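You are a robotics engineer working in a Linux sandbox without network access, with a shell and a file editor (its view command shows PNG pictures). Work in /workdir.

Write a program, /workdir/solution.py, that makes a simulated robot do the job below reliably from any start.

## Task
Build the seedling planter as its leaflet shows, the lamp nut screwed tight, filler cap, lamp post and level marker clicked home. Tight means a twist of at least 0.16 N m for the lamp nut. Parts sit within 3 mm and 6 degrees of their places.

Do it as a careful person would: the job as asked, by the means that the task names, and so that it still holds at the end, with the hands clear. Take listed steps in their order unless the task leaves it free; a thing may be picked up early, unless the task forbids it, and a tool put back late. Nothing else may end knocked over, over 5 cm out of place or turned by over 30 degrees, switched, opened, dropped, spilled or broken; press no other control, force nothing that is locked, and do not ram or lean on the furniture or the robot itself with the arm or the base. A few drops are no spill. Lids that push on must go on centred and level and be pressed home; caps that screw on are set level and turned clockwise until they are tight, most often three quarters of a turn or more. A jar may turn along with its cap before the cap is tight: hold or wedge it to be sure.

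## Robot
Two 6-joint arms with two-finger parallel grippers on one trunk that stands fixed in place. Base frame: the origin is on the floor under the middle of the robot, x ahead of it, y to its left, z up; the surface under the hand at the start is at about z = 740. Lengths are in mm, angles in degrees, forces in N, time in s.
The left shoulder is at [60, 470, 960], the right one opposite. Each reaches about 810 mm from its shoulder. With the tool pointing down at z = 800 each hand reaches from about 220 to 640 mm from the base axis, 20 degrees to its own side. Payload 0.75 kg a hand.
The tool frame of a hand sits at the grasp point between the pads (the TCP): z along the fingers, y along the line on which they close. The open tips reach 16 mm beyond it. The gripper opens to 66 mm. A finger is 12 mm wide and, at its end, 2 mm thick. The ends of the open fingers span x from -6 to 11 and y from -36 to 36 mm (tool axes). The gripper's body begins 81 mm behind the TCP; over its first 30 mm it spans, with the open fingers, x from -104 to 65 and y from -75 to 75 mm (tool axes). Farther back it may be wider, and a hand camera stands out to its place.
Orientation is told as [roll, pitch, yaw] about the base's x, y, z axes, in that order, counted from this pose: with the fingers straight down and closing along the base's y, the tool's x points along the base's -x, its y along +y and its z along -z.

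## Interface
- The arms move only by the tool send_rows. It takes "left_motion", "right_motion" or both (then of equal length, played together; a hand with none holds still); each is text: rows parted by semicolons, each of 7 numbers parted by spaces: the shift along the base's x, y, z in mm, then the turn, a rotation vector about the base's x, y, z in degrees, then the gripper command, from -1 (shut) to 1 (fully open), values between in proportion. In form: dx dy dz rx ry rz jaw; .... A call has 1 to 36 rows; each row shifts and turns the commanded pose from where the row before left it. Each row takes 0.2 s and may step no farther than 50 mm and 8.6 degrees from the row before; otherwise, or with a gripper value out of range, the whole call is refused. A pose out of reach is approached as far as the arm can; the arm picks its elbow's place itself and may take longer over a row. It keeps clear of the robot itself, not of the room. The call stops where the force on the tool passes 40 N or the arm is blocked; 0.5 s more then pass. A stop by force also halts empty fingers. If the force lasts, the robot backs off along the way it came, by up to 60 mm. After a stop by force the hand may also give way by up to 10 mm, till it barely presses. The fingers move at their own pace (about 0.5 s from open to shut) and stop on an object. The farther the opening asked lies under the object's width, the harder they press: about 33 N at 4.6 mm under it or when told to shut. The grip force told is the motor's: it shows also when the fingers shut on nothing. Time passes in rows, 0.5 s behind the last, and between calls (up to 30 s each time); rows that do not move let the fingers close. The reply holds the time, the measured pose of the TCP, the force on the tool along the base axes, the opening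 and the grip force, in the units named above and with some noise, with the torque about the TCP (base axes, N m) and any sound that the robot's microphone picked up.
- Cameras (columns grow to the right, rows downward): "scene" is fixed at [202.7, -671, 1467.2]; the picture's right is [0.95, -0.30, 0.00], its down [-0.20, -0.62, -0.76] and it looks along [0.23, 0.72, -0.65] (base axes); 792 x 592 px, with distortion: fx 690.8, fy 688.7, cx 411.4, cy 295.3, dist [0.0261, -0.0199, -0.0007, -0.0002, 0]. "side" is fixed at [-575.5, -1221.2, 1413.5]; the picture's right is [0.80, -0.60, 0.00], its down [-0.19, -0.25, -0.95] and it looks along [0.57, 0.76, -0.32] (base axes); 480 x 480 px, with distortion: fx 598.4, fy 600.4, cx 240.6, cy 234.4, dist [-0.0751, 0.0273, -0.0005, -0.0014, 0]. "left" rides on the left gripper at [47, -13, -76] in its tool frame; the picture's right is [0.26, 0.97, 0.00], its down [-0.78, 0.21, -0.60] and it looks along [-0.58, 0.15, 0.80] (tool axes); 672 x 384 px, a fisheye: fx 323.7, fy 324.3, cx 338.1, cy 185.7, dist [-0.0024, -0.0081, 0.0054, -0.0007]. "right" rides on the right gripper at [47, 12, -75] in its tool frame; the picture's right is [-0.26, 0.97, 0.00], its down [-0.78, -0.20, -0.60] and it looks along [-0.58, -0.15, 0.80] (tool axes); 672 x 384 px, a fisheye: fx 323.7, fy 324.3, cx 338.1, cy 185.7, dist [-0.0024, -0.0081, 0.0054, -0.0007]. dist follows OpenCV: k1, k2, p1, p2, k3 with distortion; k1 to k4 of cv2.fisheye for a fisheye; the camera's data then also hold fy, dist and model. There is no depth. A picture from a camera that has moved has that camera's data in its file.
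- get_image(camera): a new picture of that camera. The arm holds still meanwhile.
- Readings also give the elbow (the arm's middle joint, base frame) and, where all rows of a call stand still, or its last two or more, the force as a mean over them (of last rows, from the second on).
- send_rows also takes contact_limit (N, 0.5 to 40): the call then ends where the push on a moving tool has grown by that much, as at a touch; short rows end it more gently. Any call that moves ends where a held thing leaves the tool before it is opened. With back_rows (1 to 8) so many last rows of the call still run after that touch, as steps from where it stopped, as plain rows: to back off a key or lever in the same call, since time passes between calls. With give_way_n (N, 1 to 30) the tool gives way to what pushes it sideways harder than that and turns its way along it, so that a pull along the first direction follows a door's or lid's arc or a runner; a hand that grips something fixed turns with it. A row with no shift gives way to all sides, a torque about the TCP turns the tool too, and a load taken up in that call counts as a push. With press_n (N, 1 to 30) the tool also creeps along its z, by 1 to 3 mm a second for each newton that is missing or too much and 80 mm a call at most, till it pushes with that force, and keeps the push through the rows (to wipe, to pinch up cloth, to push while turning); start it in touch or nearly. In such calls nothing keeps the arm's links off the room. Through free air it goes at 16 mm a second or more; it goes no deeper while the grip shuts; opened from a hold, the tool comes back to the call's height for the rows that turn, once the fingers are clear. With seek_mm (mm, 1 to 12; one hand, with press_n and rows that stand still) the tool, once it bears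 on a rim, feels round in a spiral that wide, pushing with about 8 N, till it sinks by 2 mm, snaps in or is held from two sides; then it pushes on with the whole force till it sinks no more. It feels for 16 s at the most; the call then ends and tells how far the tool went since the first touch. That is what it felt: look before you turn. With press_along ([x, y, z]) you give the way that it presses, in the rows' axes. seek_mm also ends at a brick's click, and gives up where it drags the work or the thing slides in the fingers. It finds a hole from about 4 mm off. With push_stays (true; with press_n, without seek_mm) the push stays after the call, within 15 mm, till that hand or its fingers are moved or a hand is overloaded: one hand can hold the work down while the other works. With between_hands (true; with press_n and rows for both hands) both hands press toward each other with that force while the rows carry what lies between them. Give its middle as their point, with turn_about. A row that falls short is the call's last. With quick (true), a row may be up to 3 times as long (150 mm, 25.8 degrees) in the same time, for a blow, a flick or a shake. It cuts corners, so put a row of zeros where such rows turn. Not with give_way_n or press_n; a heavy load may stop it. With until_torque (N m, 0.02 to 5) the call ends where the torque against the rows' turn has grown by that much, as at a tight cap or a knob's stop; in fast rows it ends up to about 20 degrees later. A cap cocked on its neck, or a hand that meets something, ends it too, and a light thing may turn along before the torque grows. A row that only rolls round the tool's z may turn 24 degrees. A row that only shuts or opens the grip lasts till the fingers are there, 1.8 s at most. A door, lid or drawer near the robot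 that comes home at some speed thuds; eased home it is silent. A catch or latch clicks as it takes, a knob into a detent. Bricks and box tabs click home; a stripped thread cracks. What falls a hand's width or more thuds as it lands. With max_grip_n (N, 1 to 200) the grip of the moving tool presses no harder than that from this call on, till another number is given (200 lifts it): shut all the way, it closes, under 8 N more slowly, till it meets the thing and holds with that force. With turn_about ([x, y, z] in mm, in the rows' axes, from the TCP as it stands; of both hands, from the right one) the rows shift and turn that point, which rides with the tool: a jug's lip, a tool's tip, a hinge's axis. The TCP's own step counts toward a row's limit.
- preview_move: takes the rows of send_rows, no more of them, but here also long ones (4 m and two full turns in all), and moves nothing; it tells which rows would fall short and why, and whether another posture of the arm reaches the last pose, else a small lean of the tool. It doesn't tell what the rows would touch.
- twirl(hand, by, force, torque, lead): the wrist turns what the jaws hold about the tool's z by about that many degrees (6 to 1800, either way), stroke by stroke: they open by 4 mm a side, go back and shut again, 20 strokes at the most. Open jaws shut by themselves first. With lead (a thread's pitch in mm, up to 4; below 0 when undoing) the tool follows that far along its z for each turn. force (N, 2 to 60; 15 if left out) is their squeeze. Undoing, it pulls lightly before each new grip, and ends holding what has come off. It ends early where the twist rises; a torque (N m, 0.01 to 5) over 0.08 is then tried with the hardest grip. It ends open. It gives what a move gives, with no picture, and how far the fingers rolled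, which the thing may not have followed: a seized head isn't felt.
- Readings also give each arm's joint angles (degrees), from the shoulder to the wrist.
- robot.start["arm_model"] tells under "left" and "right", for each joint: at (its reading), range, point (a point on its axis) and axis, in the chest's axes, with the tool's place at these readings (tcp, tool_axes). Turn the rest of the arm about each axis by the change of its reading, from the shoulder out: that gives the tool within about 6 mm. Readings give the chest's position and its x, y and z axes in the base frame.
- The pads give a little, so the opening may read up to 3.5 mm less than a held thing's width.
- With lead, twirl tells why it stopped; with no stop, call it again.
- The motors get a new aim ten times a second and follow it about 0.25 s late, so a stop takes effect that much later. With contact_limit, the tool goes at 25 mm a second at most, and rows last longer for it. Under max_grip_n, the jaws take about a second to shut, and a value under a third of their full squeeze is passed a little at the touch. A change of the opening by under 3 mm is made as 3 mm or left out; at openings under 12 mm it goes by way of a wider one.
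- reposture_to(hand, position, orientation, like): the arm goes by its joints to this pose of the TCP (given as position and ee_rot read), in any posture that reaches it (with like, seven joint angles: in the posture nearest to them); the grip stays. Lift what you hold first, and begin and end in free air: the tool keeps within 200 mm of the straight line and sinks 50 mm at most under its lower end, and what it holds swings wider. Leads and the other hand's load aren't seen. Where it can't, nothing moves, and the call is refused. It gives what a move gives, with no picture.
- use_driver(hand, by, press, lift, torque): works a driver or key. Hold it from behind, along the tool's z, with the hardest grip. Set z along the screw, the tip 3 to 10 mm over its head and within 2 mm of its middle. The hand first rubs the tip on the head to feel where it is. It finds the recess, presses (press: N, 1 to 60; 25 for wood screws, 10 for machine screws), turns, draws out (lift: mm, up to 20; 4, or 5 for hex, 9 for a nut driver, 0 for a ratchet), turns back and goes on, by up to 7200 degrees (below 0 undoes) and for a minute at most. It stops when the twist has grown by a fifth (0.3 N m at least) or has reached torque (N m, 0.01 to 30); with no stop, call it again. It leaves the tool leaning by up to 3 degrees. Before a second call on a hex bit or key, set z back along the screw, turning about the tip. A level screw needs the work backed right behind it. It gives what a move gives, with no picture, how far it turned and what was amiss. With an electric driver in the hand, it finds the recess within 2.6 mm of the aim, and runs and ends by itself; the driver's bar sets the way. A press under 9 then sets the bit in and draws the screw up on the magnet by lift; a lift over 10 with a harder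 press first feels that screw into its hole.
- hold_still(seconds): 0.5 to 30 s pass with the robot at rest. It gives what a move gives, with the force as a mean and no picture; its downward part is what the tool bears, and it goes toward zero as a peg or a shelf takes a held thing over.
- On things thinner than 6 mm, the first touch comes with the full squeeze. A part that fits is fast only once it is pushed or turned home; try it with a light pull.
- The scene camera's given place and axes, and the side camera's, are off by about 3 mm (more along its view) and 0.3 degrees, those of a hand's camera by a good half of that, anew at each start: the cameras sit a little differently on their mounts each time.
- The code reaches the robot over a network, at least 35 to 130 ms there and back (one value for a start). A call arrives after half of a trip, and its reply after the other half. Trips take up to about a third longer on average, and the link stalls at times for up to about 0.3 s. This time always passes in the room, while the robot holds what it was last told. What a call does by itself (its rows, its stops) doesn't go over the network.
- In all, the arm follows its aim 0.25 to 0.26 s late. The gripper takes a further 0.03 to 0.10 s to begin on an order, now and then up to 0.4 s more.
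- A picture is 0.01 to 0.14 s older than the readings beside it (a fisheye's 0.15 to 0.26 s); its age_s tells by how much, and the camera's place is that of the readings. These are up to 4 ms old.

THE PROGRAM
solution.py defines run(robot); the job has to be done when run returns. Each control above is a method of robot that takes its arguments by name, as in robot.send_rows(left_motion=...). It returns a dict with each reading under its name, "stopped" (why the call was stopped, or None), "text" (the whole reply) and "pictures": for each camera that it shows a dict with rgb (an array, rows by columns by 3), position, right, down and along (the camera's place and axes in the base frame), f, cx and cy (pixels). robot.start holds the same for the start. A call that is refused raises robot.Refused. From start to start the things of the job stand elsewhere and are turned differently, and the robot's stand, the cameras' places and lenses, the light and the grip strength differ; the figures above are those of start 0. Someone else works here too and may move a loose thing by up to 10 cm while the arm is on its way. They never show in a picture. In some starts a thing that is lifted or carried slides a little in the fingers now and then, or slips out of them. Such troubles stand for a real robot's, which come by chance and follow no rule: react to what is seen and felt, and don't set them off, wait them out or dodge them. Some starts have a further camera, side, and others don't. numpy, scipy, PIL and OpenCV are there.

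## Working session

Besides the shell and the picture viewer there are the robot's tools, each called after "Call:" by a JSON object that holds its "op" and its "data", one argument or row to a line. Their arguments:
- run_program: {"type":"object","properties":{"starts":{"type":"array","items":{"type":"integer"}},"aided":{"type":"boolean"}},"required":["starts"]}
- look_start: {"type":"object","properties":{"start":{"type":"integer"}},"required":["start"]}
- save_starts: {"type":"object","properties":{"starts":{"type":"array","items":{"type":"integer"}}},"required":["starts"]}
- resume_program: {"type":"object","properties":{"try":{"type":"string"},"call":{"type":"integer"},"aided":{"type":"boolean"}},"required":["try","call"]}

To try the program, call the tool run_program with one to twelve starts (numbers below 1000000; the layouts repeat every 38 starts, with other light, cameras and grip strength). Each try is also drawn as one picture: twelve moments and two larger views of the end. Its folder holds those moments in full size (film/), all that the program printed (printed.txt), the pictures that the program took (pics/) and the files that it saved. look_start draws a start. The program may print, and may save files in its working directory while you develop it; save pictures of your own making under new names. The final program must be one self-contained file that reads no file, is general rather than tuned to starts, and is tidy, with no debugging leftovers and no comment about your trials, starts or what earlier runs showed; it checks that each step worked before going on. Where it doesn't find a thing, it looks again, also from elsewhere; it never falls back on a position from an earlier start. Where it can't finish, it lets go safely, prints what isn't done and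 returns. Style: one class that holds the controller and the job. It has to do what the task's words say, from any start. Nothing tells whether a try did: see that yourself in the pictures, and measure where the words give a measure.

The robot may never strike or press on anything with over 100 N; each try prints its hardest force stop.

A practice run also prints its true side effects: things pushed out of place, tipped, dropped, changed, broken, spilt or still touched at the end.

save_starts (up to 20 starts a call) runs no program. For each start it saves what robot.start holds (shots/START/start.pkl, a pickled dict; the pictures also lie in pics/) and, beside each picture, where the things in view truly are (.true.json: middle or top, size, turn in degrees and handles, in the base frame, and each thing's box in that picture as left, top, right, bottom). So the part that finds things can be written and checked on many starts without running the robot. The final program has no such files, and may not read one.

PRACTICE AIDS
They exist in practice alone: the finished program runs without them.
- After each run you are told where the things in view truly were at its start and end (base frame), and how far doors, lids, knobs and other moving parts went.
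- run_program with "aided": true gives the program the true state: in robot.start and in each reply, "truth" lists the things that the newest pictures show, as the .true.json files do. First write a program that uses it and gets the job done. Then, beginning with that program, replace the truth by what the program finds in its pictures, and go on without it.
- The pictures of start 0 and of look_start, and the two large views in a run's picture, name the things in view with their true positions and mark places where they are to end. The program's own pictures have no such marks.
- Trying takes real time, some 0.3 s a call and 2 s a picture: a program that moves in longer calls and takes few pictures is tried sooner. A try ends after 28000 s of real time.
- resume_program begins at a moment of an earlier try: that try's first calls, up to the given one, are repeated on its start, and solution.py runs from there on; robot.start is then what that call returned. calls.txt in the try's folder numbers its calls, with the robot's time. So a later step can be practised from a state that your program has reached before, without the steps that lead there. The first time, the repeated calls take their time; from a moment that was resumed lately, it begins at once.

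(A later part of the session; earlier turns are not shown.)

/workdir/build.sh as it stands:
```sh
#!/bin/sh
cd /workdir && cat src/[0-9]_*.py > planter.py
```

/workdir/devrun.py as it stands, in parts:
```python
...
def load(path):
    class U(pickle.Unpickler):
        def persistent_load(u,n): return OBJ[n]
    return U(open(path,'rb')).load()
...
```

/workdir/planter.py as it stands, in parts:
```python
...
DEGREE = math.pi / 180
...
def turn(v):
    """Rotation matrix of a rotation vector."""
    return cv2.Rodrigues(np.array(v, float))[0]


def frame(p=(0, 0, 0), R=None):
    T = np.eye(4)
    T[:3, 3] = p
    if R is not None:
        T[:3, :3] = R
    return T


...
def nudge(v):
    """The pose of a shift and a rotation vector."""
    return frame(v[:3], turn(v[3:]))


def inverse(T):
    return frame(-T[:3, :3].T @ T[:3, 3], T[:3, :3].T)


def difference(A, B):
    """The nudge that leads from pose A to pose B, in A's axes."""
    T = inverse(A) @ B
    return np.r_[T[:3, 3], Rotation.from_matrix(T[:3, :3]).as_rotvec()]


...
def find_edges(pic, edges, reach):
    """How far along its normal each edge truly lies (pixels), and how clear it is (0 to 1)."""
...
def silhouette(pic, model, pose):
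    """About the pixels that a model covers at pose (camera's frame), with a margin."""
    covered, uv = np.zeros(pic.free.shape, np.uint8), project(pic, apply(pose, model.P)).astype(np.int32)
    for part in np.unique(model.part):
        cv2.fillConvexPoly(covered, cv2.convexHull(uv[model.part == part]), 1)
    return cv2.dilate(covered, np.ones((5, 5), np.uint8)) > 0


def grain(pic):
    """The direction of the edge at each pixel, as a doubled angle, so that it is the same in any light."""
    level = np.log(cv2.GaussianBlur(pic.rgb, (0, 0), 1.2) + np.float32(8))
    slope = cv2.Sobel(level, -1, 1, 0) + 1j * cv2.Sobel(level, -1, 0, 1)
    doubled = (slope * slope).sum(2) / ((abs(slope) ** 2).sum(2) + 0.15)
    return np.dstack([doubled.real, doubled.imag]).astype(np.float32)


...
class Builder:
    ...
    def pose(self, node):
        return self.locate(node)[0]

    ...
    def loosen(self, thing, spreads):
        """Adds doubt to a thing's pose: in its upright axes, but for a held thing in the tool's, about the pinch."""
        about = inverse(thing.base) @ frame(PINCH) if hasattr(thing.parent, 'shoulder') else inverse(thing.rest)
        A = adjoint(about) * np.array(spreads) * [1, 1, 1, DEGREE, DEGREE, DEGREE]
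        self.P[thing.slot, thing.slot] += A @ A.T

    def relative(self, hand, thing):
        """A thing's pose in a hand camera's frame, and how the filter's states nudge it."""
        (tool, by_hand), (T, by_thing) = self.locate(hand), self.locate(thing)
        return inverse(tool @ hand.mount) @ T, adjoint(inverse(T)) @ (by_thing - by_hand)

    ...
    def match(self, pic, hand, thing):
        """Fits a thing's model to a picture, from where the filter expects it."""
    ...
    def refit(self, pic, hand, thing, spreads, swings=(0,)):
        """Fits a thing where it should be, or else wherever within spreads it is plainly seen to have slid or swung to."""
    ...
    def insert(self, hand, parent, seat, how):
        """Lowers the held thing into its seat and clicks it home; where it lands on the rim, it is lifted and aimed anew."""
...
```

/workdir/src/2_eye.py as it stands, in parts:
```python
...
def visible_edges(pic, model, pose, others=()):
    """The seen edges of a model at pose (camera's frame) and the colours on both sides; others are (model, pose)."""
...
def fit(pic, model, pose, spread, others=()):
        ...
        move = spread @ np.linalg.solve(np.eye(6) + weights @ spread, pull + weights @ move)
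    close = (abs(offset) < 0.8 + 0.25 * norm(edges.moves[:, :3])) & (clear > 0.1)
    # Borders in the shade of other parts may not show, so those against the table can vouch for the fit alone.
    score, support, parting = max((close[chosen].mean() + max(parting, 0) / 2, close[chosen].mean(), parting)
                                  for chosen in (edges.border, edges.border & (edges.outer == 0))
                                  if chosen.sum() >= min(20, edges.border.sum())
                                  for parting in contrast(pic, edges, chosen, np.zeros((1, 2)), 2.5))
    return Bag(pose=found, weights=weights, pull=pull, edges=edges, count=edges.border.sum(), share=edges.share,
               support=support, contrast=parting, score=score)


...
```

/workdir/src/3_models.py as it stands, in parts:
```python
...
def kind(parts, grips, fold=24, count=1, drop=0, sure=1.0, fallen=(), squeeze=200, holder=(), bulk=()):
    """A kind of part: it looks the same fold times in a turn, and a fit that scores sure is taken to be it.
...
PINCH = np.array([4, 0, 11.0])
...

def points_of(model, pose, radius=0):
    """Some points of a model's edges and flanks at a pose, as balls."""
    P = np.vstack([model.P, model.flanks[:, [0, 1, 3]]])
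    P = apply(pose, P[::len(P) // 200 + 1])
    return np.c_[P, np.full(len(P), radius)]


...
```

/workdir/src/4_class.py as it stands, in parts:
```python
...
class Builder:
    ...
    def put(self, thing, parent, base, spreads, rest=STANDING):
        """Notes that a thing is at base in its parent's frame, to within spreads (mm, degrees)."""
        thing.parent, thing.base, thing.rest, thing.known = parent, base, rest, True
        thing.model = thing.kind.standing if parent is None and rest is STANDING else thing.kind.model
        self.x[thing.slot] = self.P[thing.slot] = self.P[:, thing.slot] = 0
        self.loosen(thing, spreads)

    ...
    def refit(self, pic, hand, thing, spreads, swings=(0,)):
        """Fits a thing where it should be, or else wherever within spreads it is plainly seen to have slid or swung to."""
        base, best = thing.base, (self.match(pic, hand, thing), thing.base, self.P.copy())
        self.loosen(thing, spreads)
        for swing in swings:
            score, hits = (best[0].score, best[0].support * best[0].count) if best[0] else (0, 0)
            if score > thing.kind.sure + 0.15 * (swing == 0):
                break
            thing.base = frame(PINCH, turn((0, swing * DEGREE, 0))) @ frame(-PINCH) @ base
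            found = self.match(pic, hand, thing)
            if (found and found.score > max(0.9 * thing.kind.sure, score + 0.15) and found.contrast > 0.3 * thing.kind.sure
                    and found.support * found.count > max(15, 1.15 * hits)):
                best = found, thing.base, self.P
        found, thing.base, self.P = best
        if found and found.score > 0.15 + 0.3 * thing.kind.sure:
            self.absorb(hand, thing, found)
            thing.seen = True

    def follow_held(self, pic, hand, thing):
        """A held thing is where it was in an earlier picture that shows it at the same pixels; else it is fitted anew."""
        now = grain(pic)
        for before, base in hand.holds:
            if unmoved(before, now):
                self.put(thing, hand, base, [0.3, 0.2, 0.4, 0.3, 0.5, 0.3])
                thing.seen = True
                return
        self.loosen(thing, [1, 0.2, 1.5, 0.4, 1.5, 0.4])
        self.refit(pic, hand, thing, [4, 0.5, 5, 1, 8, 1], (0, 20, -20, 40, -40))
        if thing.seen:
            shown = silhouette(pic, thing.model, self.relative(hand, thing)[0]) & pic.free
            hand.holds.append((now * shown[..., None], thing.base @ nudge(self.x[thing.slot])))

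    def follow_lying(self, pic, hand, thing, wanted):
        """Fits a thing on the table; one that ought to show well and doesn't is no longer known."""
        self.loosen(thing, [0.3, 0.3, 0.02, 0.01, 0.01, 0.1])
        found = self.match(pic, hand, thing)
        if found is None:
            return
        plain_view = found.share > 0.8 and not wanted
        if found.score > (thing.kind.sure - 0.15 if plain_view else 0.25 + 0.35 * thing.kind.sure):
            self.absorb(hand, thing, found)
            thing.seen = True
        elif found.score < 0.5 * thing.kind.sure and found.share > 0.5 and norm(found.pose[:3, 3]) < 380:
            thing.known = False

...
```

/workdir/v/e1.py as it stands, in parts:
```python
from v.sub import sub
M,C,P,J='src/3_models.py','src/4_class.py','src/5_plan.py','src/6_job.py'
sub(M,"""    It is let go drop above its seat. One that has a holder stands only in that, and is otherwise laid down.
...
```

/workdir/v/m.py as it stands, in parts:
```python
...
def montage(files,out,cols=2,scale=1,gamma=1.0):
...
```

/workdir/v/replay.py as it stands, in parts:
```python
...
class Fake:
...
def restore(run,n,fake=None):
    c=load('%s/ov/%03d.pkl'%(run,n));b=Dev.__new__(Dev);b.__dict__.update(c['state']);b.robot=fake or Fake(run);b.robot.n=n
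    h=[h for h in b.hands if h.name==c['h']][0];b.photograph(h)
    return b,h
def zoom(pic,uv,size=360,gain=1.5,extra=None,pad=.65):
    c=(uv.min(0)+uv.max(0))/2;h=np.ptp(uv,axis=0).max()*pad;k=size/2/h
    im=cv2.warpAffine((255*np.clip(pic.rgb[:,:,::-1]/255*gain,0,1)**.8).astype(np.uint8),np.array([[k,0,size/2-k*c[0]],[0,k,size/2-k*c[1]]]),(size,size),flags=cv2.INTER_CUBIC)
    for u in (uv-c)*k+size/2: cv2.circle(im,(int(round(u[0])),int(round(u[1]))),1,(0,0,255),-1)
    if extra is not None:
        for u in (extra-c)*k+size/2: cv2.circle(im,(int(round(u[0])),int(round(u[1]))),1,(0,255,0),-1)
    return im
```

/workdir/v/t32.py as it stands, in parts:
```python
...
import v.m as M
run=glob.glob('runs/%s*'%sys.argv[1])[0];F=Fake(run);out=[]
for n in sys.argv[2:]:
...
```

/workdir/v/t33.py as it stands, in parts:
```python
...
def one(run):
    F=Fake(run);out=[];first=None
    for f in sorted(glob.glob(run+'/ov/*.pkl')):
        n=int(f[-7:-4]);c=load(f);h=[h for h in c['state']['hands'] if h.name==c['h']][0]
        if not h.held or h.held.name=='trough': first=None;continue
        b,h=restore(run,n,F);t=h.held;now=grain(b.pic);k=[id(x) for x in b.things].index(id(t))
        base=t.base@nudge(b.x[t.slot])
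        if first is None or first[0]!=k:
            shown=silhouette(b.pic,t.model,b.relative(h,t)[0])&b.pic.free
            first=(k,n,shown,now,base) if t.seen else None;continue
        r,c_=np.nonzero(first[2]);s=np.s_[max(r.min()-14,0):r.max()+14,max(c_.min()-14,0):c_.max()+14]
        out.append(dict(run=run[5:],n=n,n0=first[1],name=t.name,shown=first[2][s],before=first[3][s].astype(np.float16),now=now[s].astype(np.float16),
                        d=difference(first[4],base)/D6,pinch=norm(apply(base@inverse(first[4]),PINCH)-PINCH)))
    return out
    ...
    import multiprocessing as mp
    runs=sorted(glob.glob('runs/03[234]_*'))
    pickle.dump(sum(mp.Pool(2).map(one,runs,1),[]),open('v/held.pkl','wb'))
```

```bash
cd /workdir && cat > v/t34.py <<'EOF'
import sys;sys.path.insert(0,'/workdir')
from v.replay import *
H=pickle.load(open('v/held.pkl','rb'))
def stats(e):
    before=e['before'].astype(np.float32)*e['shown'][...,None];now=e['now'].astype(np.float32)
    fits=cv2.matchTemplate(np.pad(now,((12,12),(12,12),(0,0))),before,cv2.TM_CCORR);en=(before**2).sum()
    r0=fits[11:14,11:14].max()/en;rb=fits.max()/en
    w=(before**2).sum(2);dot=(before*now).sum(2);wn=(now**2).sum(2)*e['shown']
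    # share of strong edge pixels that are gone now
    inner=cv2.erode(e['shown'].astype(np.uint8),np.ones((7,7),np.uint8))>0
    ri=dot[inner].sum()/np.sqrt(w[inner].sum()*wn[inner].sum()+1e-9)
    rn=dot.sum()/np.sqrt(w.sum()*wn.sum())
    return r0,rb,rn,ri,en
for name in KINDS:
    L=[(stats(e),e) for e in H if e['name']==name]
    if not L: continue
    A=np.array([s for s,e in L]);print(name,len(L),'r0',np.percentile(A[:,0],[5,25,50,75]).round(2),'rn',np.percentile(A[:,2],[5,25,50,75]).round(2),'ri',np.percentile(A[:,3],[5,25,50,75]).round(2),'refit',sum(not(s[0]>=max(s[1],.35)) for s,e in L))
    if name in sys.argv:
        for s,e in L: print('  ',e['run'],e['n0'],e['n'],np.round(s,2),e['d'].round(1))
EOF
python v/t34.py post
```

```text
deck 20 r0 [0.19 0.54 0.59 0.67] rn [0.15 0.44 0.51 0.55] ri [0.17 0.39 0.45 0.5 ] refit 4
head 16 r0 [0.36 0.6  0.68 0.69] rn [0.36 0.59 0.68 0.69] ri [0.33 0.56 0.67 0.69] refit 4
post 39 r0 [-0.01  0.3   0.6   0.75] rn [-0.01  0.26  0.56  0.71] ri [-0.04  0.22  0.51  0.69] refit 17
   032_start41 434 436 [   0.79    0.79    0.71    0.73 2228.4 ] [0. 0. 0. 0. 0. 0.]
   032_start41 544 546 [   0.65    0.65    0.56    0.52 2025.5 ] [0. 0. 0. 0. 0. 0.]
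   032_start41 544 550 [   0.6     0.6     0.55    0.51 2025.5 ] [0. 0. 0. 0. 0. 0.]
   032_start47 473 475 [   0.84    0.84    0.81    0.81 1880.54] [0. 0. 0. 0. 0. 0.]
   032_start47 473 478 [   0.77    0.77    0.74    0.73 1880.54] [0. 0. 0. 0. 0. 0.]
   033_start38 557 559 [   0.32    0.32    0.27    0.35 1580.19] [0. 0. 0. 0. 0. 0.]
   033_start38 557 562 [   0.35    0.35    0.31    0.37 1580.19] [0. 0. 0. 0. 0. 0.]
   033_start38 557 572 [   0.01    0.05   -0.     -0.04 1580.19] [ 64.3   2.2   5.9   0.7 -21.2   0.4]
   033_start38 557 576 [  -0.04    0.03   -0.04   -0.07 1580.19] [ 64.3   2.2   5.9   0.7 -21.2   0.4]
   033_start38 557 586 [  -0.01    0.03   -0.01   -0.02 1580.19] [ 60.2   2.5   4.9   0.8 -20.    0.4]
   033_start38 557 592 [   0.02    0.04    0.02   -0.   1580.19] [ 60.2   2.5   4.9   0.8 -20.    0.4]
   033_start38 557 602 [   0.02    0.06    0.02    0.02 1580.19] [ 60.2   2.5   4.9   0.8 -20.    0.4]
   033_start38 557 605 [   0.03    0.07    0.01   -0.01 1580.19] [ 60.2   2.5   4.9   0.8 -20.    0.4]
   033_start38 557 615 [  -0.      0.03   -0.01   -0.02 1580.19] [ 60.2   2.5   4.9   0.8 -20.    0.4]
   033_start38 557 619 [  -0.02    0.01   -0.03   -0.05 1580.19] [ 60.2   2.5   4.9   0.8 -20.    0.4]
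   033_start58 504 506 [   0.77    0.77    0.74    0.7  1594.32] [0. 0. 0. 0. 0. 0.]
   033_start58 504 510 [   0.67    0.67    0.63    0.58 1594.32] [0. 0. 0. 0. 0. 0.]
   033_start66 475 477 [   0.79    0.79    0.76    0.75 1677.5 ] [0. 0. 0. 0. 0. 0.]
   033_start66 475 483 [   0.82    0.82    0.78    0.78 1677.5 ] [0. 0. 0. 0. 0. 0.]
   034_start41 417 419 [   0.66    0.66    0.6     0.49 1717.61] [0. 0. 0. 0. 0. 0.]
   034_start41 454 456 [   0.73    0.73    0.72    0.73 3170.08] [0. 0. 0. 0. 0. 0.]
   034_start41 454 460 [   0.66    0.66    0.66    0.65 3170.08] [0. 0. 0. 0. 0. 0.]
   034_start58 472 474 [   0.79    0.79    0.78    0.74 1601.13] [0. 0. 0. 0. 0. 0.]
   034_start58 472 480 [   0.71    0.71    0.67    0.64 1601.13] [0. 0. 0. 0. 0. 0.]
   034_start66 488 490 [   0.79    0.79    0.76    0.74 1683.68] [0. 0. 0. 0. 0. 0.]
   034_start66 488 494 [   0.63    0.63    0.62    0.58 1683.68] [0. 0. 0. 0. 0. 0.]
   034_start66 488 496 [   0.63    0.63    0.62    0.58 1683.68] [0. 0. 0. 0. 0. 0.]
   034_start66 488 503 [   0.49    0.5     0.49    0.43 1683.68] [-0.1  0.8  0.4 -0.   0.   0.1]
   034_start66 488 505 [   0.48    0.49    0.48    0.41 1683.68] [-0.1  0.8  0.4 -0.   0.   0.1]
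   034_start66 488 508 [   0.47    0.49    0.45    0.38 1683.68] [-0.1  0.8  0.4 -0.   0.   0.1]
   034_start66 488 510 [   0.48    0.49    0.45    0.38 1683.68] [-0.1  0.8  0.4 -0.   0.   0.1]
   034_start66 488 516 [   0.41    0.45    0.37    0.29 1683.68] [-0.1  0.8  0.4 -0.   0.   0.1]
   034_start66 488 518 [   0.4     0.45    0.36    0.28 1683.68] [-0.1  0.8  0.4 -0.   0.   0.1]
   034_start66 488 521 [   0.29    0.41    0.25    0.16 1683.68] [-0.1  0.8  0.4 -0.   0.   0.1]
   034_start66 488 523 [   0.29    0.43    0.23    0.14 1683.68] [-0.1  0.8  0.4 -0.   0.   0.1]
   034_start66 542 544 [   0.6     0.6     0.61    0.57 1840.43] [0. 0. 0. 0. 0. 0.]
   034_start66 542 549 [   0.6     0.6     0.57    0.52 1840.43] [0. 0. 0. 0. 0. 0.]
   034_start68 439 441 [   0.76    0.76    0.74    0.73 1745.45] [0. 0. 0. 0. 0. 0.]
   034_start68 439 445 [   0.76    0.76    0.7     0.69 1745.45] [0. 0. 0. 0. 0. 0.]
pump 32 r0 [0.47 0.57 0.64 0.68] rn [0.42 0.51 0.55 0.65] ri [0.41 0.51 0.54 0.66] refit 2
pot 80 r0 [0.47 0.57 0.64 0.68] rn [0.47 0.55 0.61 0.66] ri [0.39 0.51 0.57 0.64] refit 3
plug 74 r0 [0.45 0.54 0.61 0.67] rn [0.42 0.54 0.61 0.68] ri [0.28 0.42 0.5  0.57] refit 9
dome 81 r0 [0.27 0.51 0.62 0.74] rn [0.22 0.35 0.42 0.46] ri [0.18 0.35 0.41 0.45] refit 22
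float 31 r0 [0.42 0.67 0.78 0.82] rn [0.27 0.49 0.64 0.73] ri [0.25 0.41 0.55 0.7 ] refit 5
cap 30 r0 [0.44 0.62 0.9  0.99] rn [0.46 0.56 0.63 0.79] ri [0.34 0.49 0.53 0.76] refit 3
nut 16 r0 [0.48 0.53 0.62 0.66] rn [0.48 0.55 0.57 0.63] ri [0.4  0.47 0.51 0.59] refit 2
marker 30 r0 [0.5  0.68 0.78 0.82] rn [0.47 0.66 0.76 0.82] ri [0.37 0.6  0.72 0.82] refit 2
```

```bash
cd /workdir && cat > v/t35.py <<'EOF'
import sys;sys.path.insert(0,'/workdir')
from v.replay import *
import v.m as M
run=glob.glob('runs/%s*'%sys.argv[1])[0];F=Fake(run);out=[]
b,h=restore(run,int(sys.argv[2]),F);t=h.held;base0=t.base@nudge(b.x[t.slot])
for n in sys.argv[2:]:
    b,h=restore(run,int(n),F);t=h.held;res=[]
    for sw in np.arange(-12,12.1,1.5):
        b.put(t,h,frame(PINCH,turn((0,sw*DEGREE,0)))@frame(-PINCH)@base0,[.7,.2,1,.3,.8,.3])
        f=b.match(b.pic,h,t)
        if not f: continue
        off,clear=find_edges(b.pic,f.edges,2);close=(abs(off)<1.0)*(clear>.1)
        d=difference(frame(PINCH),h.mount@f.pose@inverse(base0)@frame(PINCH))/D6
        res.append((close.mean(),f.score,close.sum(),sw,d,f))
    print(n,' '.join('%.0f:%.2f/%.2f'%(r[3],r[0],r[1]) for r in res));r=max(res,key=lambda r:r[0]);print('    best',r[3],r[4].round(1),r[2])
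    im=zoom(b.pic,r[5].edges.uv,360,1.7,pad=.7);cv2.putText(im,n,(5,15),0,.5,(0,255,255));out.append(im)
M.montage(out,'v/a.png',4)
EOF
python v/t35.py 034_start66 488 490 494 496 503 505 508 510 516 518 521 523
```

```text
488 -12:0.11/0.12 -10:0.15/0.10 -9:0.15/0.11 -8:0.15/0.16 -6:0.20/0.38 -4:0.19/0.55 -3:0.36/0.65 -2:0.55/0.89 0:0.55/0.97 2:0.46/1.03 3:0.54/1.28 4:0.51/1.21 6:0.32/0.79 8:0.28/0.84 9:0.30/0.69 10:0.42/0.73 12:0.44/0.84
    best -1.5 [-0.   0.   0.2  0.  -1.   0. ] 44
490 -12:0.18/0.19 -10:0.15/0.14 -9:0.15/0.12 -8:0.23/0.25 -6:0.24/0.38 -4:0.24/0.67 -3:0.31/0.63 -2:0.60/0.91 0:0.65/1.04 2:0.48/0.95 3:0.56/1.17 4:0.60/1.09 6:0.42/0.79 8:0.36/0.89 9:0.34/0.69 10:0.30/0.70 12:0.44/0.64
    best 0.0 [-0.1  0.   0.2  0.1 -0.1  0. ] 53
494 -12:0.09/0.43 -10:0.11/0.33 -9:0.10/0.43 -8:0.14/0.59 -6:0.17/0.56 -4:0.41/0.62 -3:0.66/1.01 -2:0.64/1.07 0:0.70/1.05 2:0.49/1.02 3:0.53/1.02 4:0.42/0.76 6:0.41/0.69 8:0.23/0.29 9:0.17/0.11 10:0.20/0.24 12:0.27/0.51
    best 0.0 [-0.4  0.1  0.2  0.1 -1.3  0.1] 56
496 -12:0.14/0.65 -10:0.11/0.64 -9:0.15/0.67 -8:0.15/0.68 -6:0.20/0.68 -4:0.23/0.62 -3:0.54/0.95 -2:0.62/1.03 0:0.59/1.00 2:0.49/0.93 3:0.58/0.99 4:0.49/0.79 6:0.42/0.76 8:0.23/0.30 9:0.11/0.25 10:0.22/0.24 12:0.28/0.50
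    best -1.5 [-0.3  0.1  0.2 -0.1 -1.5 -0. ] 51
503 -12:0.15/0.24 -10:0.20/0.35 -9:0.15/0.45 -8:0.20/0.56 -6:0.36/0.76 -4:0.62/1.03 -3:0.65/1.07 -2:0.36/0.78 0:0.36/0.72 2:0.34/0.77 3:0.34/0.88 4:0.36/0.57 6:0.35/0.38 8:0.21/0.19 9:0.32/0.42 10:0.25/0.33 12:0.40/0.51
    best -3.0 [-0.   0.1 -0.1  0.1 -3.8  0.1] 50
505 -12:0.17/0.48 -10:0.24/0.44 -9:0.15/0.68 -8:0.17/0.75 -6:0.41/0.70 -4:0.60/0.96 -3:0.59/0.97 -2:0.35/0.87 0:0.36/0.71 2:0.38/0.77 3:0.37/0.73 4:0.27/0.47 6:0.31/0.36 8:0.23/0.19 9:0.15/0.00 10:0.22/0.35 12:0.41/0.54
    best -4.5 [-0.1  0.1  0.   0.  -4.1 -0. ] 48
508 -12:0.18/0.30 -10:0.18/0.32 -9:0.22/0.47 -8:0.20/0.62 -6:0.49/0.82 -4:0.57/1.11 -3:0.59/1.10 -2:0.59/1.15 0:0.31/0.62 2:0.29/0.63 3:0.44/0.94 4:0.38/0.60 6:0.35/0.61 8:0.33/0.44 9:0.15/0.19 10:0.15/0.28 12:0.26/0.36
    best -1.5 [-0.2  0.  -0.2  0.1 -2.8  0. ] 47
510 -12:0.17/0.38 -10:0.18/0.86 -9:0.23/0.54 -8:0.23/0.80 -6:0.45/0.54 -4:0.59/1.02 -3:0.48/0.98 -2:0.43/0.90 0:0.42/0.79 2:0.25/0.63 3:0.42/0.96 4:0.38/0.61 6:0.37/0.61 8:0.27/0.37 9:0.13/0.04 10:0.25/0.04 12:0.31/0.39
    best -4.5 [-0.1  0.1  0.1 -0.2 -3.6 -0.2] 46
516 -12:0.19/0.61 -10:0.21/0.47 -9:0.19/0.63 -8:0.45/0.74 -6:0.53/1.15 -4:0.59/1.10 -3:0.38/0.84 -2:0.24/0.53 0:0.34/0.54 2:0.32/0.58 3:0.33/0.55 4:0.26/0.21 6:0.42/0.56 8:0.35/0.22 9:0.28/0.07 10:0.19/0.07 12:0.22/0.24
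    best -4.5 [-0.1  0.1  0.   0.1 -5.1  0. ] 47
518 -12:0.19/0.63 -10:0.22/0.47 -9:0.22/0.57 -8:0.52/0.78 -6:0.57/0.99 -4:0.56/0.97 -3:0.33/0.53 -2:0.23/0.48 0:0.33/0.56 2:0.41/0.72 3:0.35/0.66 4:0.31/0.26 6:0.45/0.54 8:0.35/0.26 9:0.26/0.24 10:0.10/0.21 12:0.26/0.28
    best -6.0 [-0.   0.1 -0.  -0.1 -5.5 -0.1] 45
521 -12:0.23/0.67 -10:0.43/0.66 -9:0.52/1.07 -8:0.51/0.97 -6:0.53/0.94 -4:0.32/0.24 -3:0.24/0.39 -2:0.29/0.49 0:0.27/0.44 2:0.17/0.32 3:0.23/0.22 4:0.21/0.32 6:0.22/0.19 8:0.19/0.19 9:0.26/0.19 10:0.26/0.17 12:0.18/0.16
    best -6.0 [-0.  -0.1  0.1  0.2 -7.1  0.2] 42
523 -12:0.21/0.47 -10:0.35/0.49 -9:0.34/0.51 -8:0.42/0.49 -6:0.31/0.26 -4:0.27/0.36 -3:0.25/0.15 -2:0.29/0.29 0:0.26/0.30 2:0.20/0.26 3:0.37/0.13 4:0.33/0.32 6:0.19/0.19 8:0.12/0.16 9:0.28/0.20 10:0.26/0.17 12:0.23/0.22
    best -7.5 [ 0.3 -0.1  0.2  0.  -7.5  0.1] 35
```

View /workdir/v/a.png

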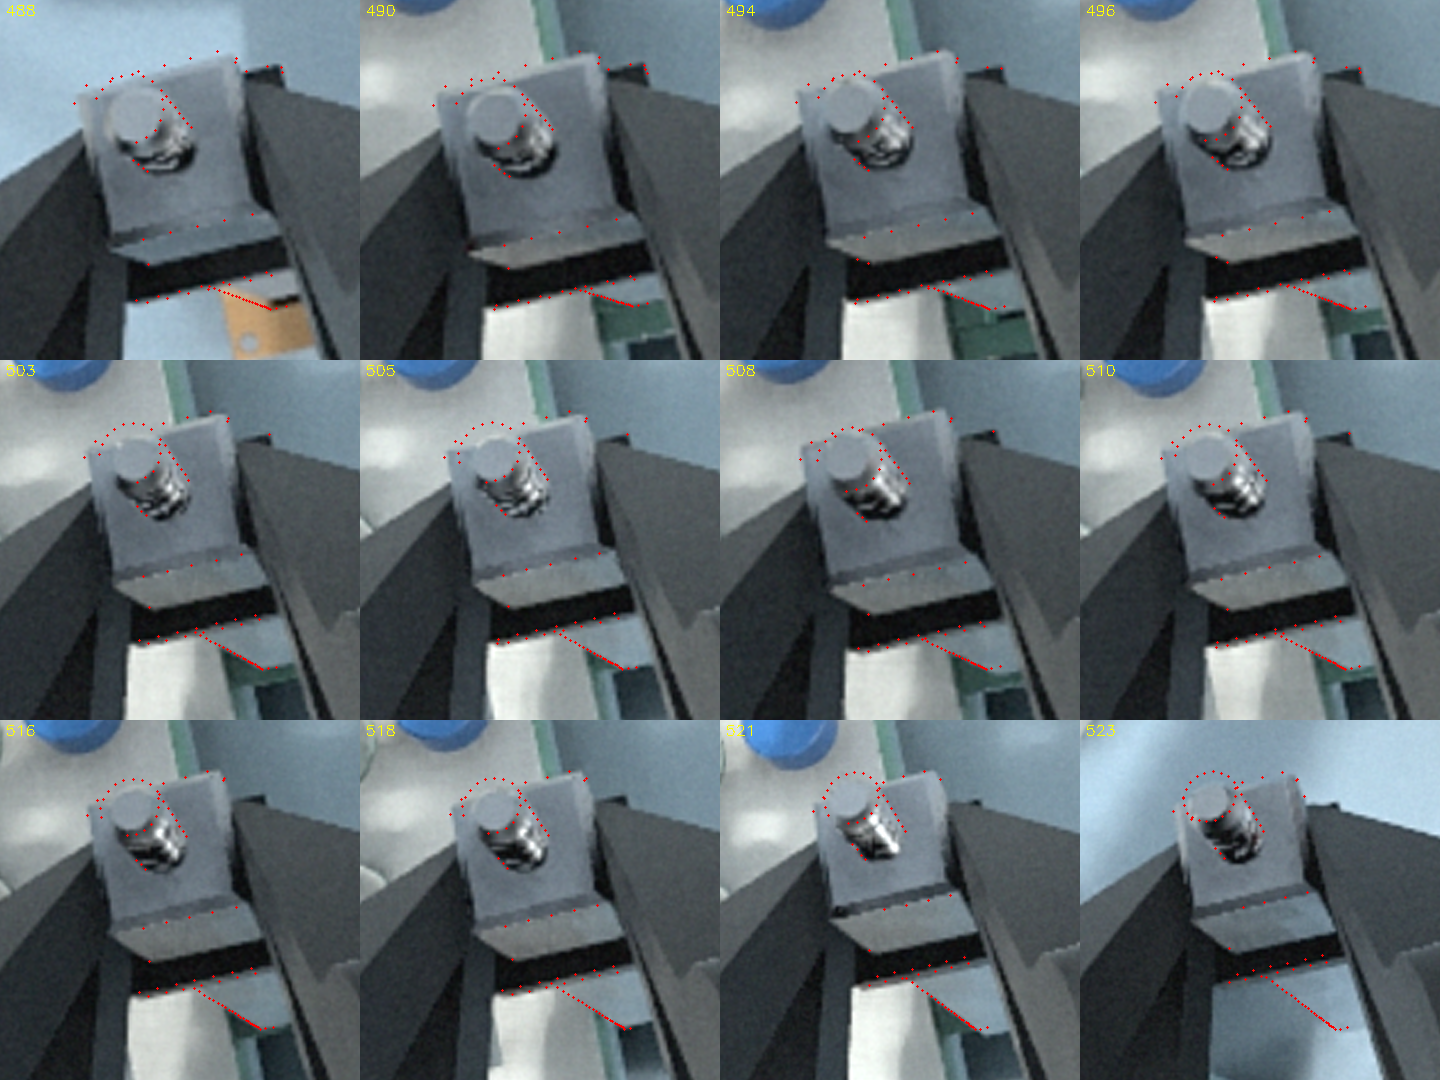

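```bash
cd /workdir && cat > v/t36.py <<'EOF'
import sys;sys.path.insert(0,'/workdir')
from v.replay import *
import v.m as M
run=glob.glob('runs/%s*'%sys.argv[1])[0];F=Fake(run);out=[]
b,h=restore(run,int(sys.argv[2]),F);t=h.held;base0=t.base@nudge(b.x[t.slot])
before=grain(b.pic)*(silhouette(b.pic,t.model,b.relative(h,t)[0])&b.pic.free)[...,None]
for n in sys.argv[3:]:
    b,h=restore(run,int(n),F);t=h.held;now=grain(b.pic)
    fits=cv2.matchTemplate(np.pad(now,((12,12),(12,12),(0,0))),before,cv2.TM_CCORR)/(before**2).sum();print(fits[11:14,11:14].max(),fits.max(),np.unravel_index(fits.argmax(),fits.shape))
    b.put(t,h,base0,[.3,.2,.4,.3,.5,.3]);b.loosen(t,[1,.2,1.5,.4,1.5,.4]);b.fits=[]
    b.refit(b.pic,h,t,[4,.5,5,1,8,1],(0,20,-20,40,-40))
    for _,f,_ in b.fits:
        print('%.2f sup %.2f con %.2f n %d'%(f.score,f.support,f.contrast,f.count),(difference(frame(PINCH),h.mount@f.pose@inverse(base0)@frame(PINCH))/D6).round(1))
        off,clear=find_edges(b.pic,f.edges,2);ok=(clear>.1)
        out.append(zoom(b.pic,f.edges.uv,240,1.7,extra=f.edges.uv[ok],pad=.9))
M.montage(out,'v/a.png',6)
EOF
python v/t36.py 034_start58 333 335; grep -h "look" runs/03[234]*/printed.txt | grep -E "d=\[[^]]*[ [-][1-9][0-9]\.[0-9]? +[-0-9. ]*\]" | grep -v "+" | cut -c1-150 | head -50
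```

```text
0.4346392 0.5444663 (np.int64(16), np.int64(12))
0.99 sup 0.70 con 0.59 n 63 [-0.6 -0.  -0.8  0.2  0.7  0. ]
1.10 sup 0.79 con 0.61 n 63 [-0.2 -0.1 -1.5  0.5  0.3  0. ]
0.58 sup 0.42 con 0.31 n 57 [-2.1 -0.2 -4.   0.7  4.  -0.1]
0.78 sup 0.58 con 0.42 n 26 [ -2.   -0.3  -0.9  -0.1 -18.1  -0. ]
0.49 sup 0.32 con 0.34 n 60 [-14.9  -0.4  -4.4   0.6  28.3  -0.2]
1.13 sup 0.80 con 0.66 n 69 [ -2.7  -0.1  -4.5  -0.8 -39.9  -0.3]
#459  look r dome[0.68/0.35/50] d=[  5.5   2.3   3.5   9.5 -17.    0.1] deck[0.98/0.78/44] d=[-0.1 -0.   0.  -0.  -0.  -0. ]
#487  look l dome[0.49/0.22/57] d=[-4.5 15.6  7.6 38.6 10.1  0.1] deck[1.00/0.83/62] d=[-0.   0.4  0.   0.   0.  -0.1]
#496  look l dome[0.51/0.40/74] d=[  6.8 -12.1  -0.   -0.   -0.   90.4]
#557  look r post[0.68/0.44/31] d=[-33.1   1.7   3.4   0.4   6.5  -0.6]
#572  look r post[0.55/0.53/33] d=[ 64.2   2.5   5.8   0.7 -21.2   0.4] !trough[0.30/0.45/90] d=[-0.  -0.1 -0.   0.   0.  -0. ] deck[0.84/0.81/60] d=[
#335  look l plug[0.82/0.65/69] d=[-0.4 28.9 12.2 39.6  0.8  0.4] deck[0.98/0.81/66] d=[ 0.2  0.1  0.  -0.  -0.   0.1]
#96  look r trough[0.82/0.65/215] d=[  2.1 -16.2   0.    0.   -0.    6.6]
```

View /workdir/v/a.png

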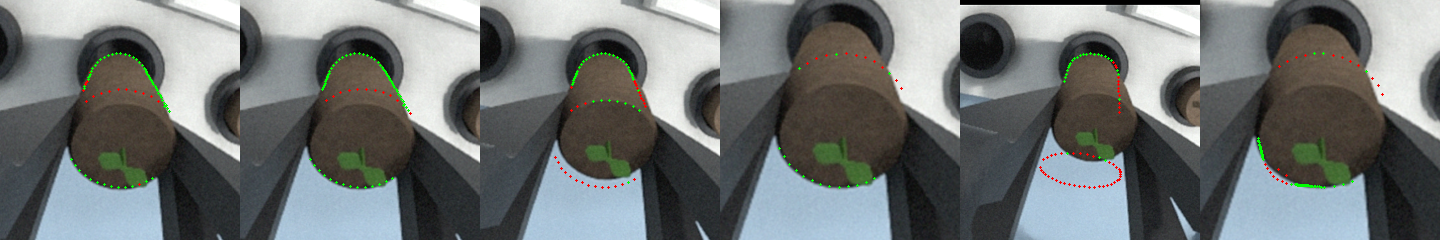

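```bash
cd /workdir && python - <<'EOF'
import sys;sys.path.insert(0,'/workdir')
from v.sub import sub
sub('src/4_class.py',"""        base, best = thing.base, (self.match(pic, hand, thing), thing.base, self.P.copy())
        self.loosen(thing, spreads)
        for swing in swings:
            score, hits = (best[0].score, best[0].support * best[0].count) if best[0] else (0, 0)
            if score > thing.kind.sure + 0.15 * (swing == 0):
                break
            thing.base = frame(PINCH, turn((0, swing * DEGREE, 0))) @ frame(-PINCH) @ base
            found = self.match(pic, hand, thing)
            if (found and found.score > max(0.9 * thing.kind.sure, score + 0.15) and found.contrast > 0.3 * thing.kind.sure
                    and found.support * found.count > max(15, 1.15 * hits)):
                best = found, thing.base, self.P
""","""        base, best = thing.base, (self.match(pic, hand, thing), thing.base, self.P.copy())
        score, hits = (best[0].score, best[0].support * best[0].count) if best[0] else (0, 0)
        self.loosen(thing, spreads)
        for swing in swings:
            if score > thing.kind.sure + (-0.1 if swing else 0.15):
                break
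            thing.base = swung(base, swing)
            found = self.match(pic, hand, thing)
            if found:
                if (found.score > max(0.9 * thing.kind.sure, score + 0.15) and found.contrast > 0.3 * thing.kind.sure
                        and found.support * found.count > max(15, 1.15 * hits)):
                    best = found, thing.base, self.P
                score, hits = max(score, found.score), max(hits, found.support * found.count)
""")
sub('src/4_class.py',"""        self.loosen(thing, [1, 0.2, 1.5, 0.4, 1.5, 0.4])
        self.refit(pic, hand, thing, [4, 0.5, 5, 1, 8, 1], (0, 20, -20, 40, -40))
        if thing.seen:
""","""        self.loosen(thing, [1, 0.2, 1.5, 0.4, 1.5, 0.4])
        if thing.name == 'post':
            self.follow_swing(pic, hand, thing)
        self.refit(pic, hand, thing, [4, 0.5, 5, 1, 8, 1], (0, 20, -20, 40, -40))
        if thing.seen and thing.name != 'post':
""")
sub('src/4_class.py',"""    def follow_lying(""","""    def follow_swing(self, pic, hand, thing):
        \"\"\"A degree counts at a long thing's foot, so of many small swings the one is taken that fits most of its edges.\"\"\"
        base, hits = thing.base, {}
        for swing in np.arange(-9, 9.1, 1.5):
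            thing.base = swung(base, swing)
            found = self.match(pic, hand, thing)
            hits[swing] = (found.hits if found else 0) - abs(swing)
        thing.base = swung(base, max(hits, key=hits.get))

    def follow_lying(""")
sub('src/3_models.py',"def points_of(","""def swung(base, angle):
    \"\"\"A held thing's pose in the tool's frame, once it has swung between the fingertips by so many degrees.\"\"\"
    return frame(PINCH, turn((0, angle * DEGREE, 0))) @ frame(-PINCH) @ base


def points_of(""")
sub('src/2_eye.py',"support=support, contrast=parting, score=score)","support=support, contrast=parting, score=score, hits=(close & (abs(offset) < 1)).sum())")
EOF
./build.sh
cat > v/t37.py <<'EOF'
"""replay the held post through all runs"""
import sys;sys.path.insert(0,'/workdir')
from v.replay import *
import v.m as M
out=[]
for run in sorted(glob.glob('runs/03[234]_*'))+glob.glob('runs/030*15'):
  if len(sys.argv)>1 and not any(a in run for a in sys.argv[1:]): continue
  F=None;st=None
  for f in sorted(glob.glob(run+'/ov/*.pkl')):
    n=int(f[-7:-4]);c=load(f);h=[h for h in c['state']['hands'] if h.name==c['h']][0]
    if not h.held or h.held.name!='post' or (st and n-st[3]>25): st=None
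    if not h.held or h.held.name!='post': continue
    F=F or Fake(run);b,h=restore(run,n,F);t=h.held;old=t.base@nudge(b.x[t.slot])
    if st is None: b.put(t,h,old,[1,.5,1,.8,1,1.2]);base0=old;print(run)
    else: b.put(t,h,st[0],[0]*6);b.x[t.slot]=st[1];b.P[t.slot,t.slot]=st[2]
    h.holds=[];t.seen=False;b.fits=[];t0=time.time();b.follow_held(b.pic,h,t);new=t.base@nudge(b.x[t.slot]);st=(t.base,b.x[t.slot].copy(),b.P[t.slot,t.slot].copy(),n)
    fs=[e[1] for e in b.fits if e[2]]
    print('  ',n,t.seen,(difference(frame(PINCH),new@inverse(base0)@frame(PINCH))/D6).round(1),'foot',(new[:3,3]-base0[:3,3]).round(1),['%.2f %d/%d'%(f.score,f.hits,len(f.edges.P)) for f in fs],'%.1fs'%(time.time()-t0))
    e=visible_edges(b.pic,t.model,b.relative(h,t)[0]);im=zoom(b.pic,e.uv,240,1.7,pad=.7);cv2.putText(im,run[5:8]+'_'+run[-2:]+' %d'%n,(5,15),0,.5,(0,255,255));out.append(im)
M.montage(out,'v/a.png',6)
EOF
OMP_NUM_THREADS=1 python v/t37.py
```

```text
runs/032_start41
   434 True [ 0.5  0.  -0.4  0.1  4.4  0.2] foot [ 8.9  0.2 -9.5] ['1.25 52/83'] 0.2s
   436 True [ 0.6  0.1 -1.   0.3  4.1  0.4] foot [ 8.5  0.4 -9.5] ['0.87 52/83'] 0.3s
runs/032_start41
   544 True [-0.5  0.2 -0.9  0.   0.2 -0.4] foot [-0.1  1.1 -0.5] ['1.15 60/85'] 0.2s
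   546 True [-1.2  0.3 -0.9 -0.1  0.4 -0.4] foot [-0.3  1.2 -0. ] ['1.22 55/79'] 0.3s
   550 True [-0.6  0.2 -0.2 -0.2  0.4 -0.1] foot [0.3 1.  0.7] ['0.85 44/82'] 0.4s
runs/032_start47
   473 True [-0.  -0.1  0.4  0.2 -0.9  0.5] foot [-2.1 -1.4 -1.3] ['0.92 43/84'] 0.3s
   475 True [-0.2 -0.   0.2  0.4 -0.1  0.4] foot [-0.5 -1.7 -0. ] ['1.27 56/83'] 0.4s
   478 True [-0.2  0.   0.3  0.4 -0.9  0.4] foot [-2.2 -1.7 -1.3] ['1.22 53/79'] 0.4s
runs/033_start38
   499 False [ 0. -0.  0.  0.  0.  0.] foot [0. 0. 0.] [] 0.3s
   501 False [ 0.  -0.   0.   0.   1.5  0. ] foot [3.5 0.  2.7] [] 0.4s
   508 False [ 0.  -0.   0.   0.   1.5  0. ] foot [3.5 0.  2.7] [] 0.5s
   510 False [ 0.  -0.   0.   0.   1.5  0. ] foot [3.5 0.  2.7] [] 0.5s
   517 False [ 0.  -0.   0.   0.   1.5  0. ] foot [3.5 0.  2.7] [] 0.5s
   519 False [ 0.  -0.   0.   0.   1.5  0. ] foot [3.5 0.  2.7] [] 0.5s
   526 False [ 0.  -0.   0.   0.   1.5  0. ] foot [3.5 0.  2.7] [] 0.5s
   528 False [ 0.  -0.   0.   0.   1.5  0. ] foot [3.5 0.  2.7] [] 0.5s
   535 False [ 0.  -0.   0.  -0.  -4.5 -0. ] foot [-10.    0.   -8.5] [] 0.5s
   537 False [ 0.  -0.   0.  -0.  -4.5 -0. ] foot [-10.    0.   -8.5] [] 0.5s
   544 False [ 0.  -0.   0.  -0.  -4.5 -0. ] foot [-10.    0.   -8.5] [] 0.4s
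   546 False [ 0. -0.  0.  0.  3.  0.] foot [7.  0.  5.2] [] 0.4s
runs/033_start38
   557 True [-1.6  0.5  2.1  0.4  0.   1.2] foot [-1.6 -2.9  2. ] ['0.80 23/77'] 0.4s
   559 True [ 6.4  0.5  9.9  1.1 24.1  0.7] foot [61.2 -3.1 51.9] ['0.93 27/64'] 0.5s
   562 True [ 6.6  0.6  9.4  1.4 24.2  0.8] foot [61.7 -4.  51.5] ['0.96 28/67'] 0.4s
   572 True [ 7.5  0.7  6.6  1.6 30.3  0.8] foot [78.9 -4.4 55.4] ['0.93 49/120'] 0.4s
   576 True [ 7.8  0.6  6.6  1.4 30.2  1. ] foot [78.9 -4.2 55.3] ['0.67 45/118'] 0.4s
   586 True [ 7.5  0.6  5.8  1.4 32.9  1. ] foot [86.  -4.3 56.9] ['0.78 48/121'] 0.5s
   592 True [ 7.6  0.6  5.4  1.3 32.9  1. ] foot [86.2 -4.1 56.5] ['0.60 52/121'] 0.5s
   602 True [ 7.6  0.6  5.2  1.3 33.   1.1] foot [86.3 -4.3 56.3] ['0.85 53/121'] 0.4s
   605 True [ 7.4  0.6  5.6  1.3 33.   1.2] foot [86.2 -4.4 56.7] ['0.68 49/121'] 0.4s
   615 True [ 7.6  0.6  5.   1.3 33.   1.3] foot [86.5 -4.5 56.2] ['0.72 49/121'] 0.4s
   619 True [ 7.8  0.6  4.8  1.3 33.   1.3] foot [86.4 -4.5 55.9] ['0.76 48/121'] 0.4s
runs/033_start58
   504 True [ 0.1  0.1 -0.3  0.1  0.1 -0.2] foot [ 0.4  0.2 -0.1] ['1.01 42/69'] 0.3s
   506 True [ 0.1  0.1 -0.5  0.2 -0.3  0.2] foot [-0.6 -0.6 -1. ] ['1.29 62/77'] 0.4s
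   510 True [ 0.6  0.1 -0.7  0.3  0.3  0.1] foot [ 1.2 -0.8 -0.2] ['1.13 50/74'] 0.4s
runs/033_start66
   475 True [ 0.3  0.1 -0.4 -0.  -0.  -0.3] foot [ 0.2  0.6 -0.5] ['0.99 45/82'] 0.3s
   477 True [ 0.   0.1 -0.   0.1 -0.4 -0.1] foot [-0.9 -0.  -0.8] ['1.00 58/83'] 0.4s
   483 True [-0.2  0.   0.4  0.3 -0.4 -0. ] foot [-1.  -0.5 -0.3] ['1.11 56/79'] 0.4s
runs/034_start41
   417 True [0.  0.1 0.2 0.3 1.  0.9] foot [ 2.6 -1.9  1.7] ['1.01 44/60'] 0.3s
   419 True [ 0.8  0.2 -2.1  0.1  0.2  0.7] foot [ 1.3 -1.  -1.8] ['1.17 47/58'] 0.3s
runs/034_start41
   454 True [ 0.  0. -0.  0. -0. -0.] foot [-0. -0. -0.] ['1.16 92/125'] 0.3s
   456 True [-0.2 -0.   0.1  0.  -0.  -0.3] foot [-0.2 -0.   0.1] ['1.26 95/125'] 0.4s
   460 True [ 0.2  0.  -0.5 -0.3  0.3 -0.1] foot [ 0.9  1.  -0.5] ['1.26 89/120'] 0.4s
runs/034_start58
   472 True [ 0.1  0.1 -0.2  0.1  0.  -0. ] foot [ 0.1  0.  -0.1] ['1.07 44/78'] 0.3s
   474 True [ 0.1  0.1 -0.2 -0.1 -0.6 -0.2] foot [-1.3  0.4 -1.3] ['1.29 56/79'] 0.4s
   480 True [ 0.1  0.   0.   0.   0.2 -0.1] foot [0.5 0.1 0.3] ['1.20 55/79'] 0.4s
runs/034_start66
   488 True [ 0.1  0.  -0.1  0.1 -0.  -0.1] foot [ 0.   0.1 -0.2] ['0.97 46/80'] 0.3s
   490 True [-0.1  0.1  0.2  0.3 -0.1 -0.1] foot [-0.3 -0.5  0. ] ['1.07 57/82'] 0.4s
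   494 True [-0.5  0.1  0.2  0.3 -1.3 -0. ] foot [-3.4 -0.4 -2.2] ['1.07 55/80'] 0.4s
   496 True [-0.7  0.1  0.6  0.1 -1.4 -0.1] foot [-3.9 -0.  -2. ] ['1.09 51/81'] 0.4s
   503 True [-0.6  0.1  0.3  0.3 -3.7  0.2] foot [-8.6 -0.9 -6.6] ['1.14 51/79'] 0.4s
   505 True [-0.6  0.2  0.5  0.2 -3.9  0.1] foot [-9.  -0.6 -6.8] ['1.04 48/79'] 0.4s
   508 True [-0.3  0.2 -0.1 -0.  -3.1 -0.2] foot [-7.   0.5 -5.8] ['1.12 50/82'] 0.4s
   510 True [-0.3  0.2  0.1 -0.2 -3.6 -0.3] foot [-8.1  1.3 -6.6] ['1.11 45/81'] 0.4s
   516 True [-0.2  0.2  0.2 -0.3 -5.7 -0.4] foot [-12.5   1.6 -10.8] ['1.06 49/80'] 0.4s
   518 True [-0.1  0.2  0.  -0.6 -5.9 -0.6] foot [-12.8   2.4 -11.4] ['0.89 45/79'] 0.4s
   521 True [-0.5  0.2 -0.  -0.4 -7.9 -0.3] foot [-17.2   1.7 -15.4] ['1.11 54/81'] 0.4s
   523 True [-0.1  0.2 -0.2 -0.7 -8.7 -0.6] foot [-18.4   2.8 -17.5] ['0.73 38/82'] 0.4s
runs/034_start66
   542 True [ 0.6  0.1 -0.7  0.  -0.1 -0.3] foot [ 0.4  0.5 -0.9] ['1.18 53/79'] 0.3s
   544 True [ 0.8  0.1 -1.   0.2 -0.1 -0.2] foot [ 0.6 -0.  -1.2] ['1.02 50/78'] 0.4s
   549 True [ 0.7  0.  -0.7  0.5 -0.7 -0. ] foot [-0.8 -1.1 -1.9] ['1.12 47/74'] 0.4s
runs/034_start68
   439 True [ 0.2  0.1 -0.5  0.2 -0.  -0.1] foot [ 0.2  0.  -0.5] ['0.95 54/82'] 0.3s
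   441 True [ 0.2  0.1 -0.5  0.2  0.  -0. ] foot [ 0.2 -0.3 -0.5] ['1.13 60/81'] 0.4s
   445 True [ 0.5  0.1 -0.6  0.5 -0.6  0. ] foot [-0.9 -1.1 -1.7] ['1.11 56/79'] 0.4s
runs/030_start15
   482 True [ 0.5  0.1 -0.   0.2  5.4  0.2] foot [ 10.9   0.2 -11.6] ['1.23 57/86'] 0.3s
   484 True [ 0.7  0.1 -0.2  0.4  6.2  0.2] foot [ 12.5  -0.2 -13.5] ['0.90 46/85'] 0.3s
runs/030_start15
   516 True [-0.1 -0.1 -0.  -0.2  0.1  0.1] foot [0.2 0.2 0.2] ['1.27 57/81'] 0.3s
   518 True [ 0.2 -0.1 -0.4 -0.5  1.5 -0.1] foot [3.6 1.3 2.2] ['1.07 58/78'] 0.3s
   525 True [ 0.1 -0.1 -0.1 -0.5 -0.9 -0. ] foot [-1.9  1.1 -1.7] ['1.12 52/81'] 0.4s
   527 True [-0.  -0.1 -0.2 -0.7 -2.3  0.1] foot [-5.   1.3 -4.3] ['0.99 52/84'] 0.4s
   534 True [-0.  -0.1  0.1 -0.6 -3.6  0.1] foot [-7.9  1.1 -6.5] ['0.94 42/82'] 0.4s
   536 True [ 0.1 -0.1  0.1 -0.8 -2.8 -0. ] foot [-6.2  1.7 -5.1] ['1.11 51/84'] 0.4s
   543 True [ 0.4 -0.2 -0.1 -0.5 -2.9 -0.2] foot [-6.1  1.3 -5.5] ['0.90 42/85'] 0.4s
   545 True [ 0.4 -0.2 -0.3 -0.5 -2.9 -0.3] foot [-6.   1.6 -5.6] ['1.03 53/85'] 0.4s
   552 True [ 0.7 -0.  -1.1 -0.7  2.6 -0.5] foot [6.8 2.4 3.4] ['1.11 51/70'] 0.4s
```

```bash
cd /workdir && OMP_NUM_THREADS=1 python v/t37.py 032_start41 033_start38 030_start15 >/dev/null
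```

```text
(no output)
```

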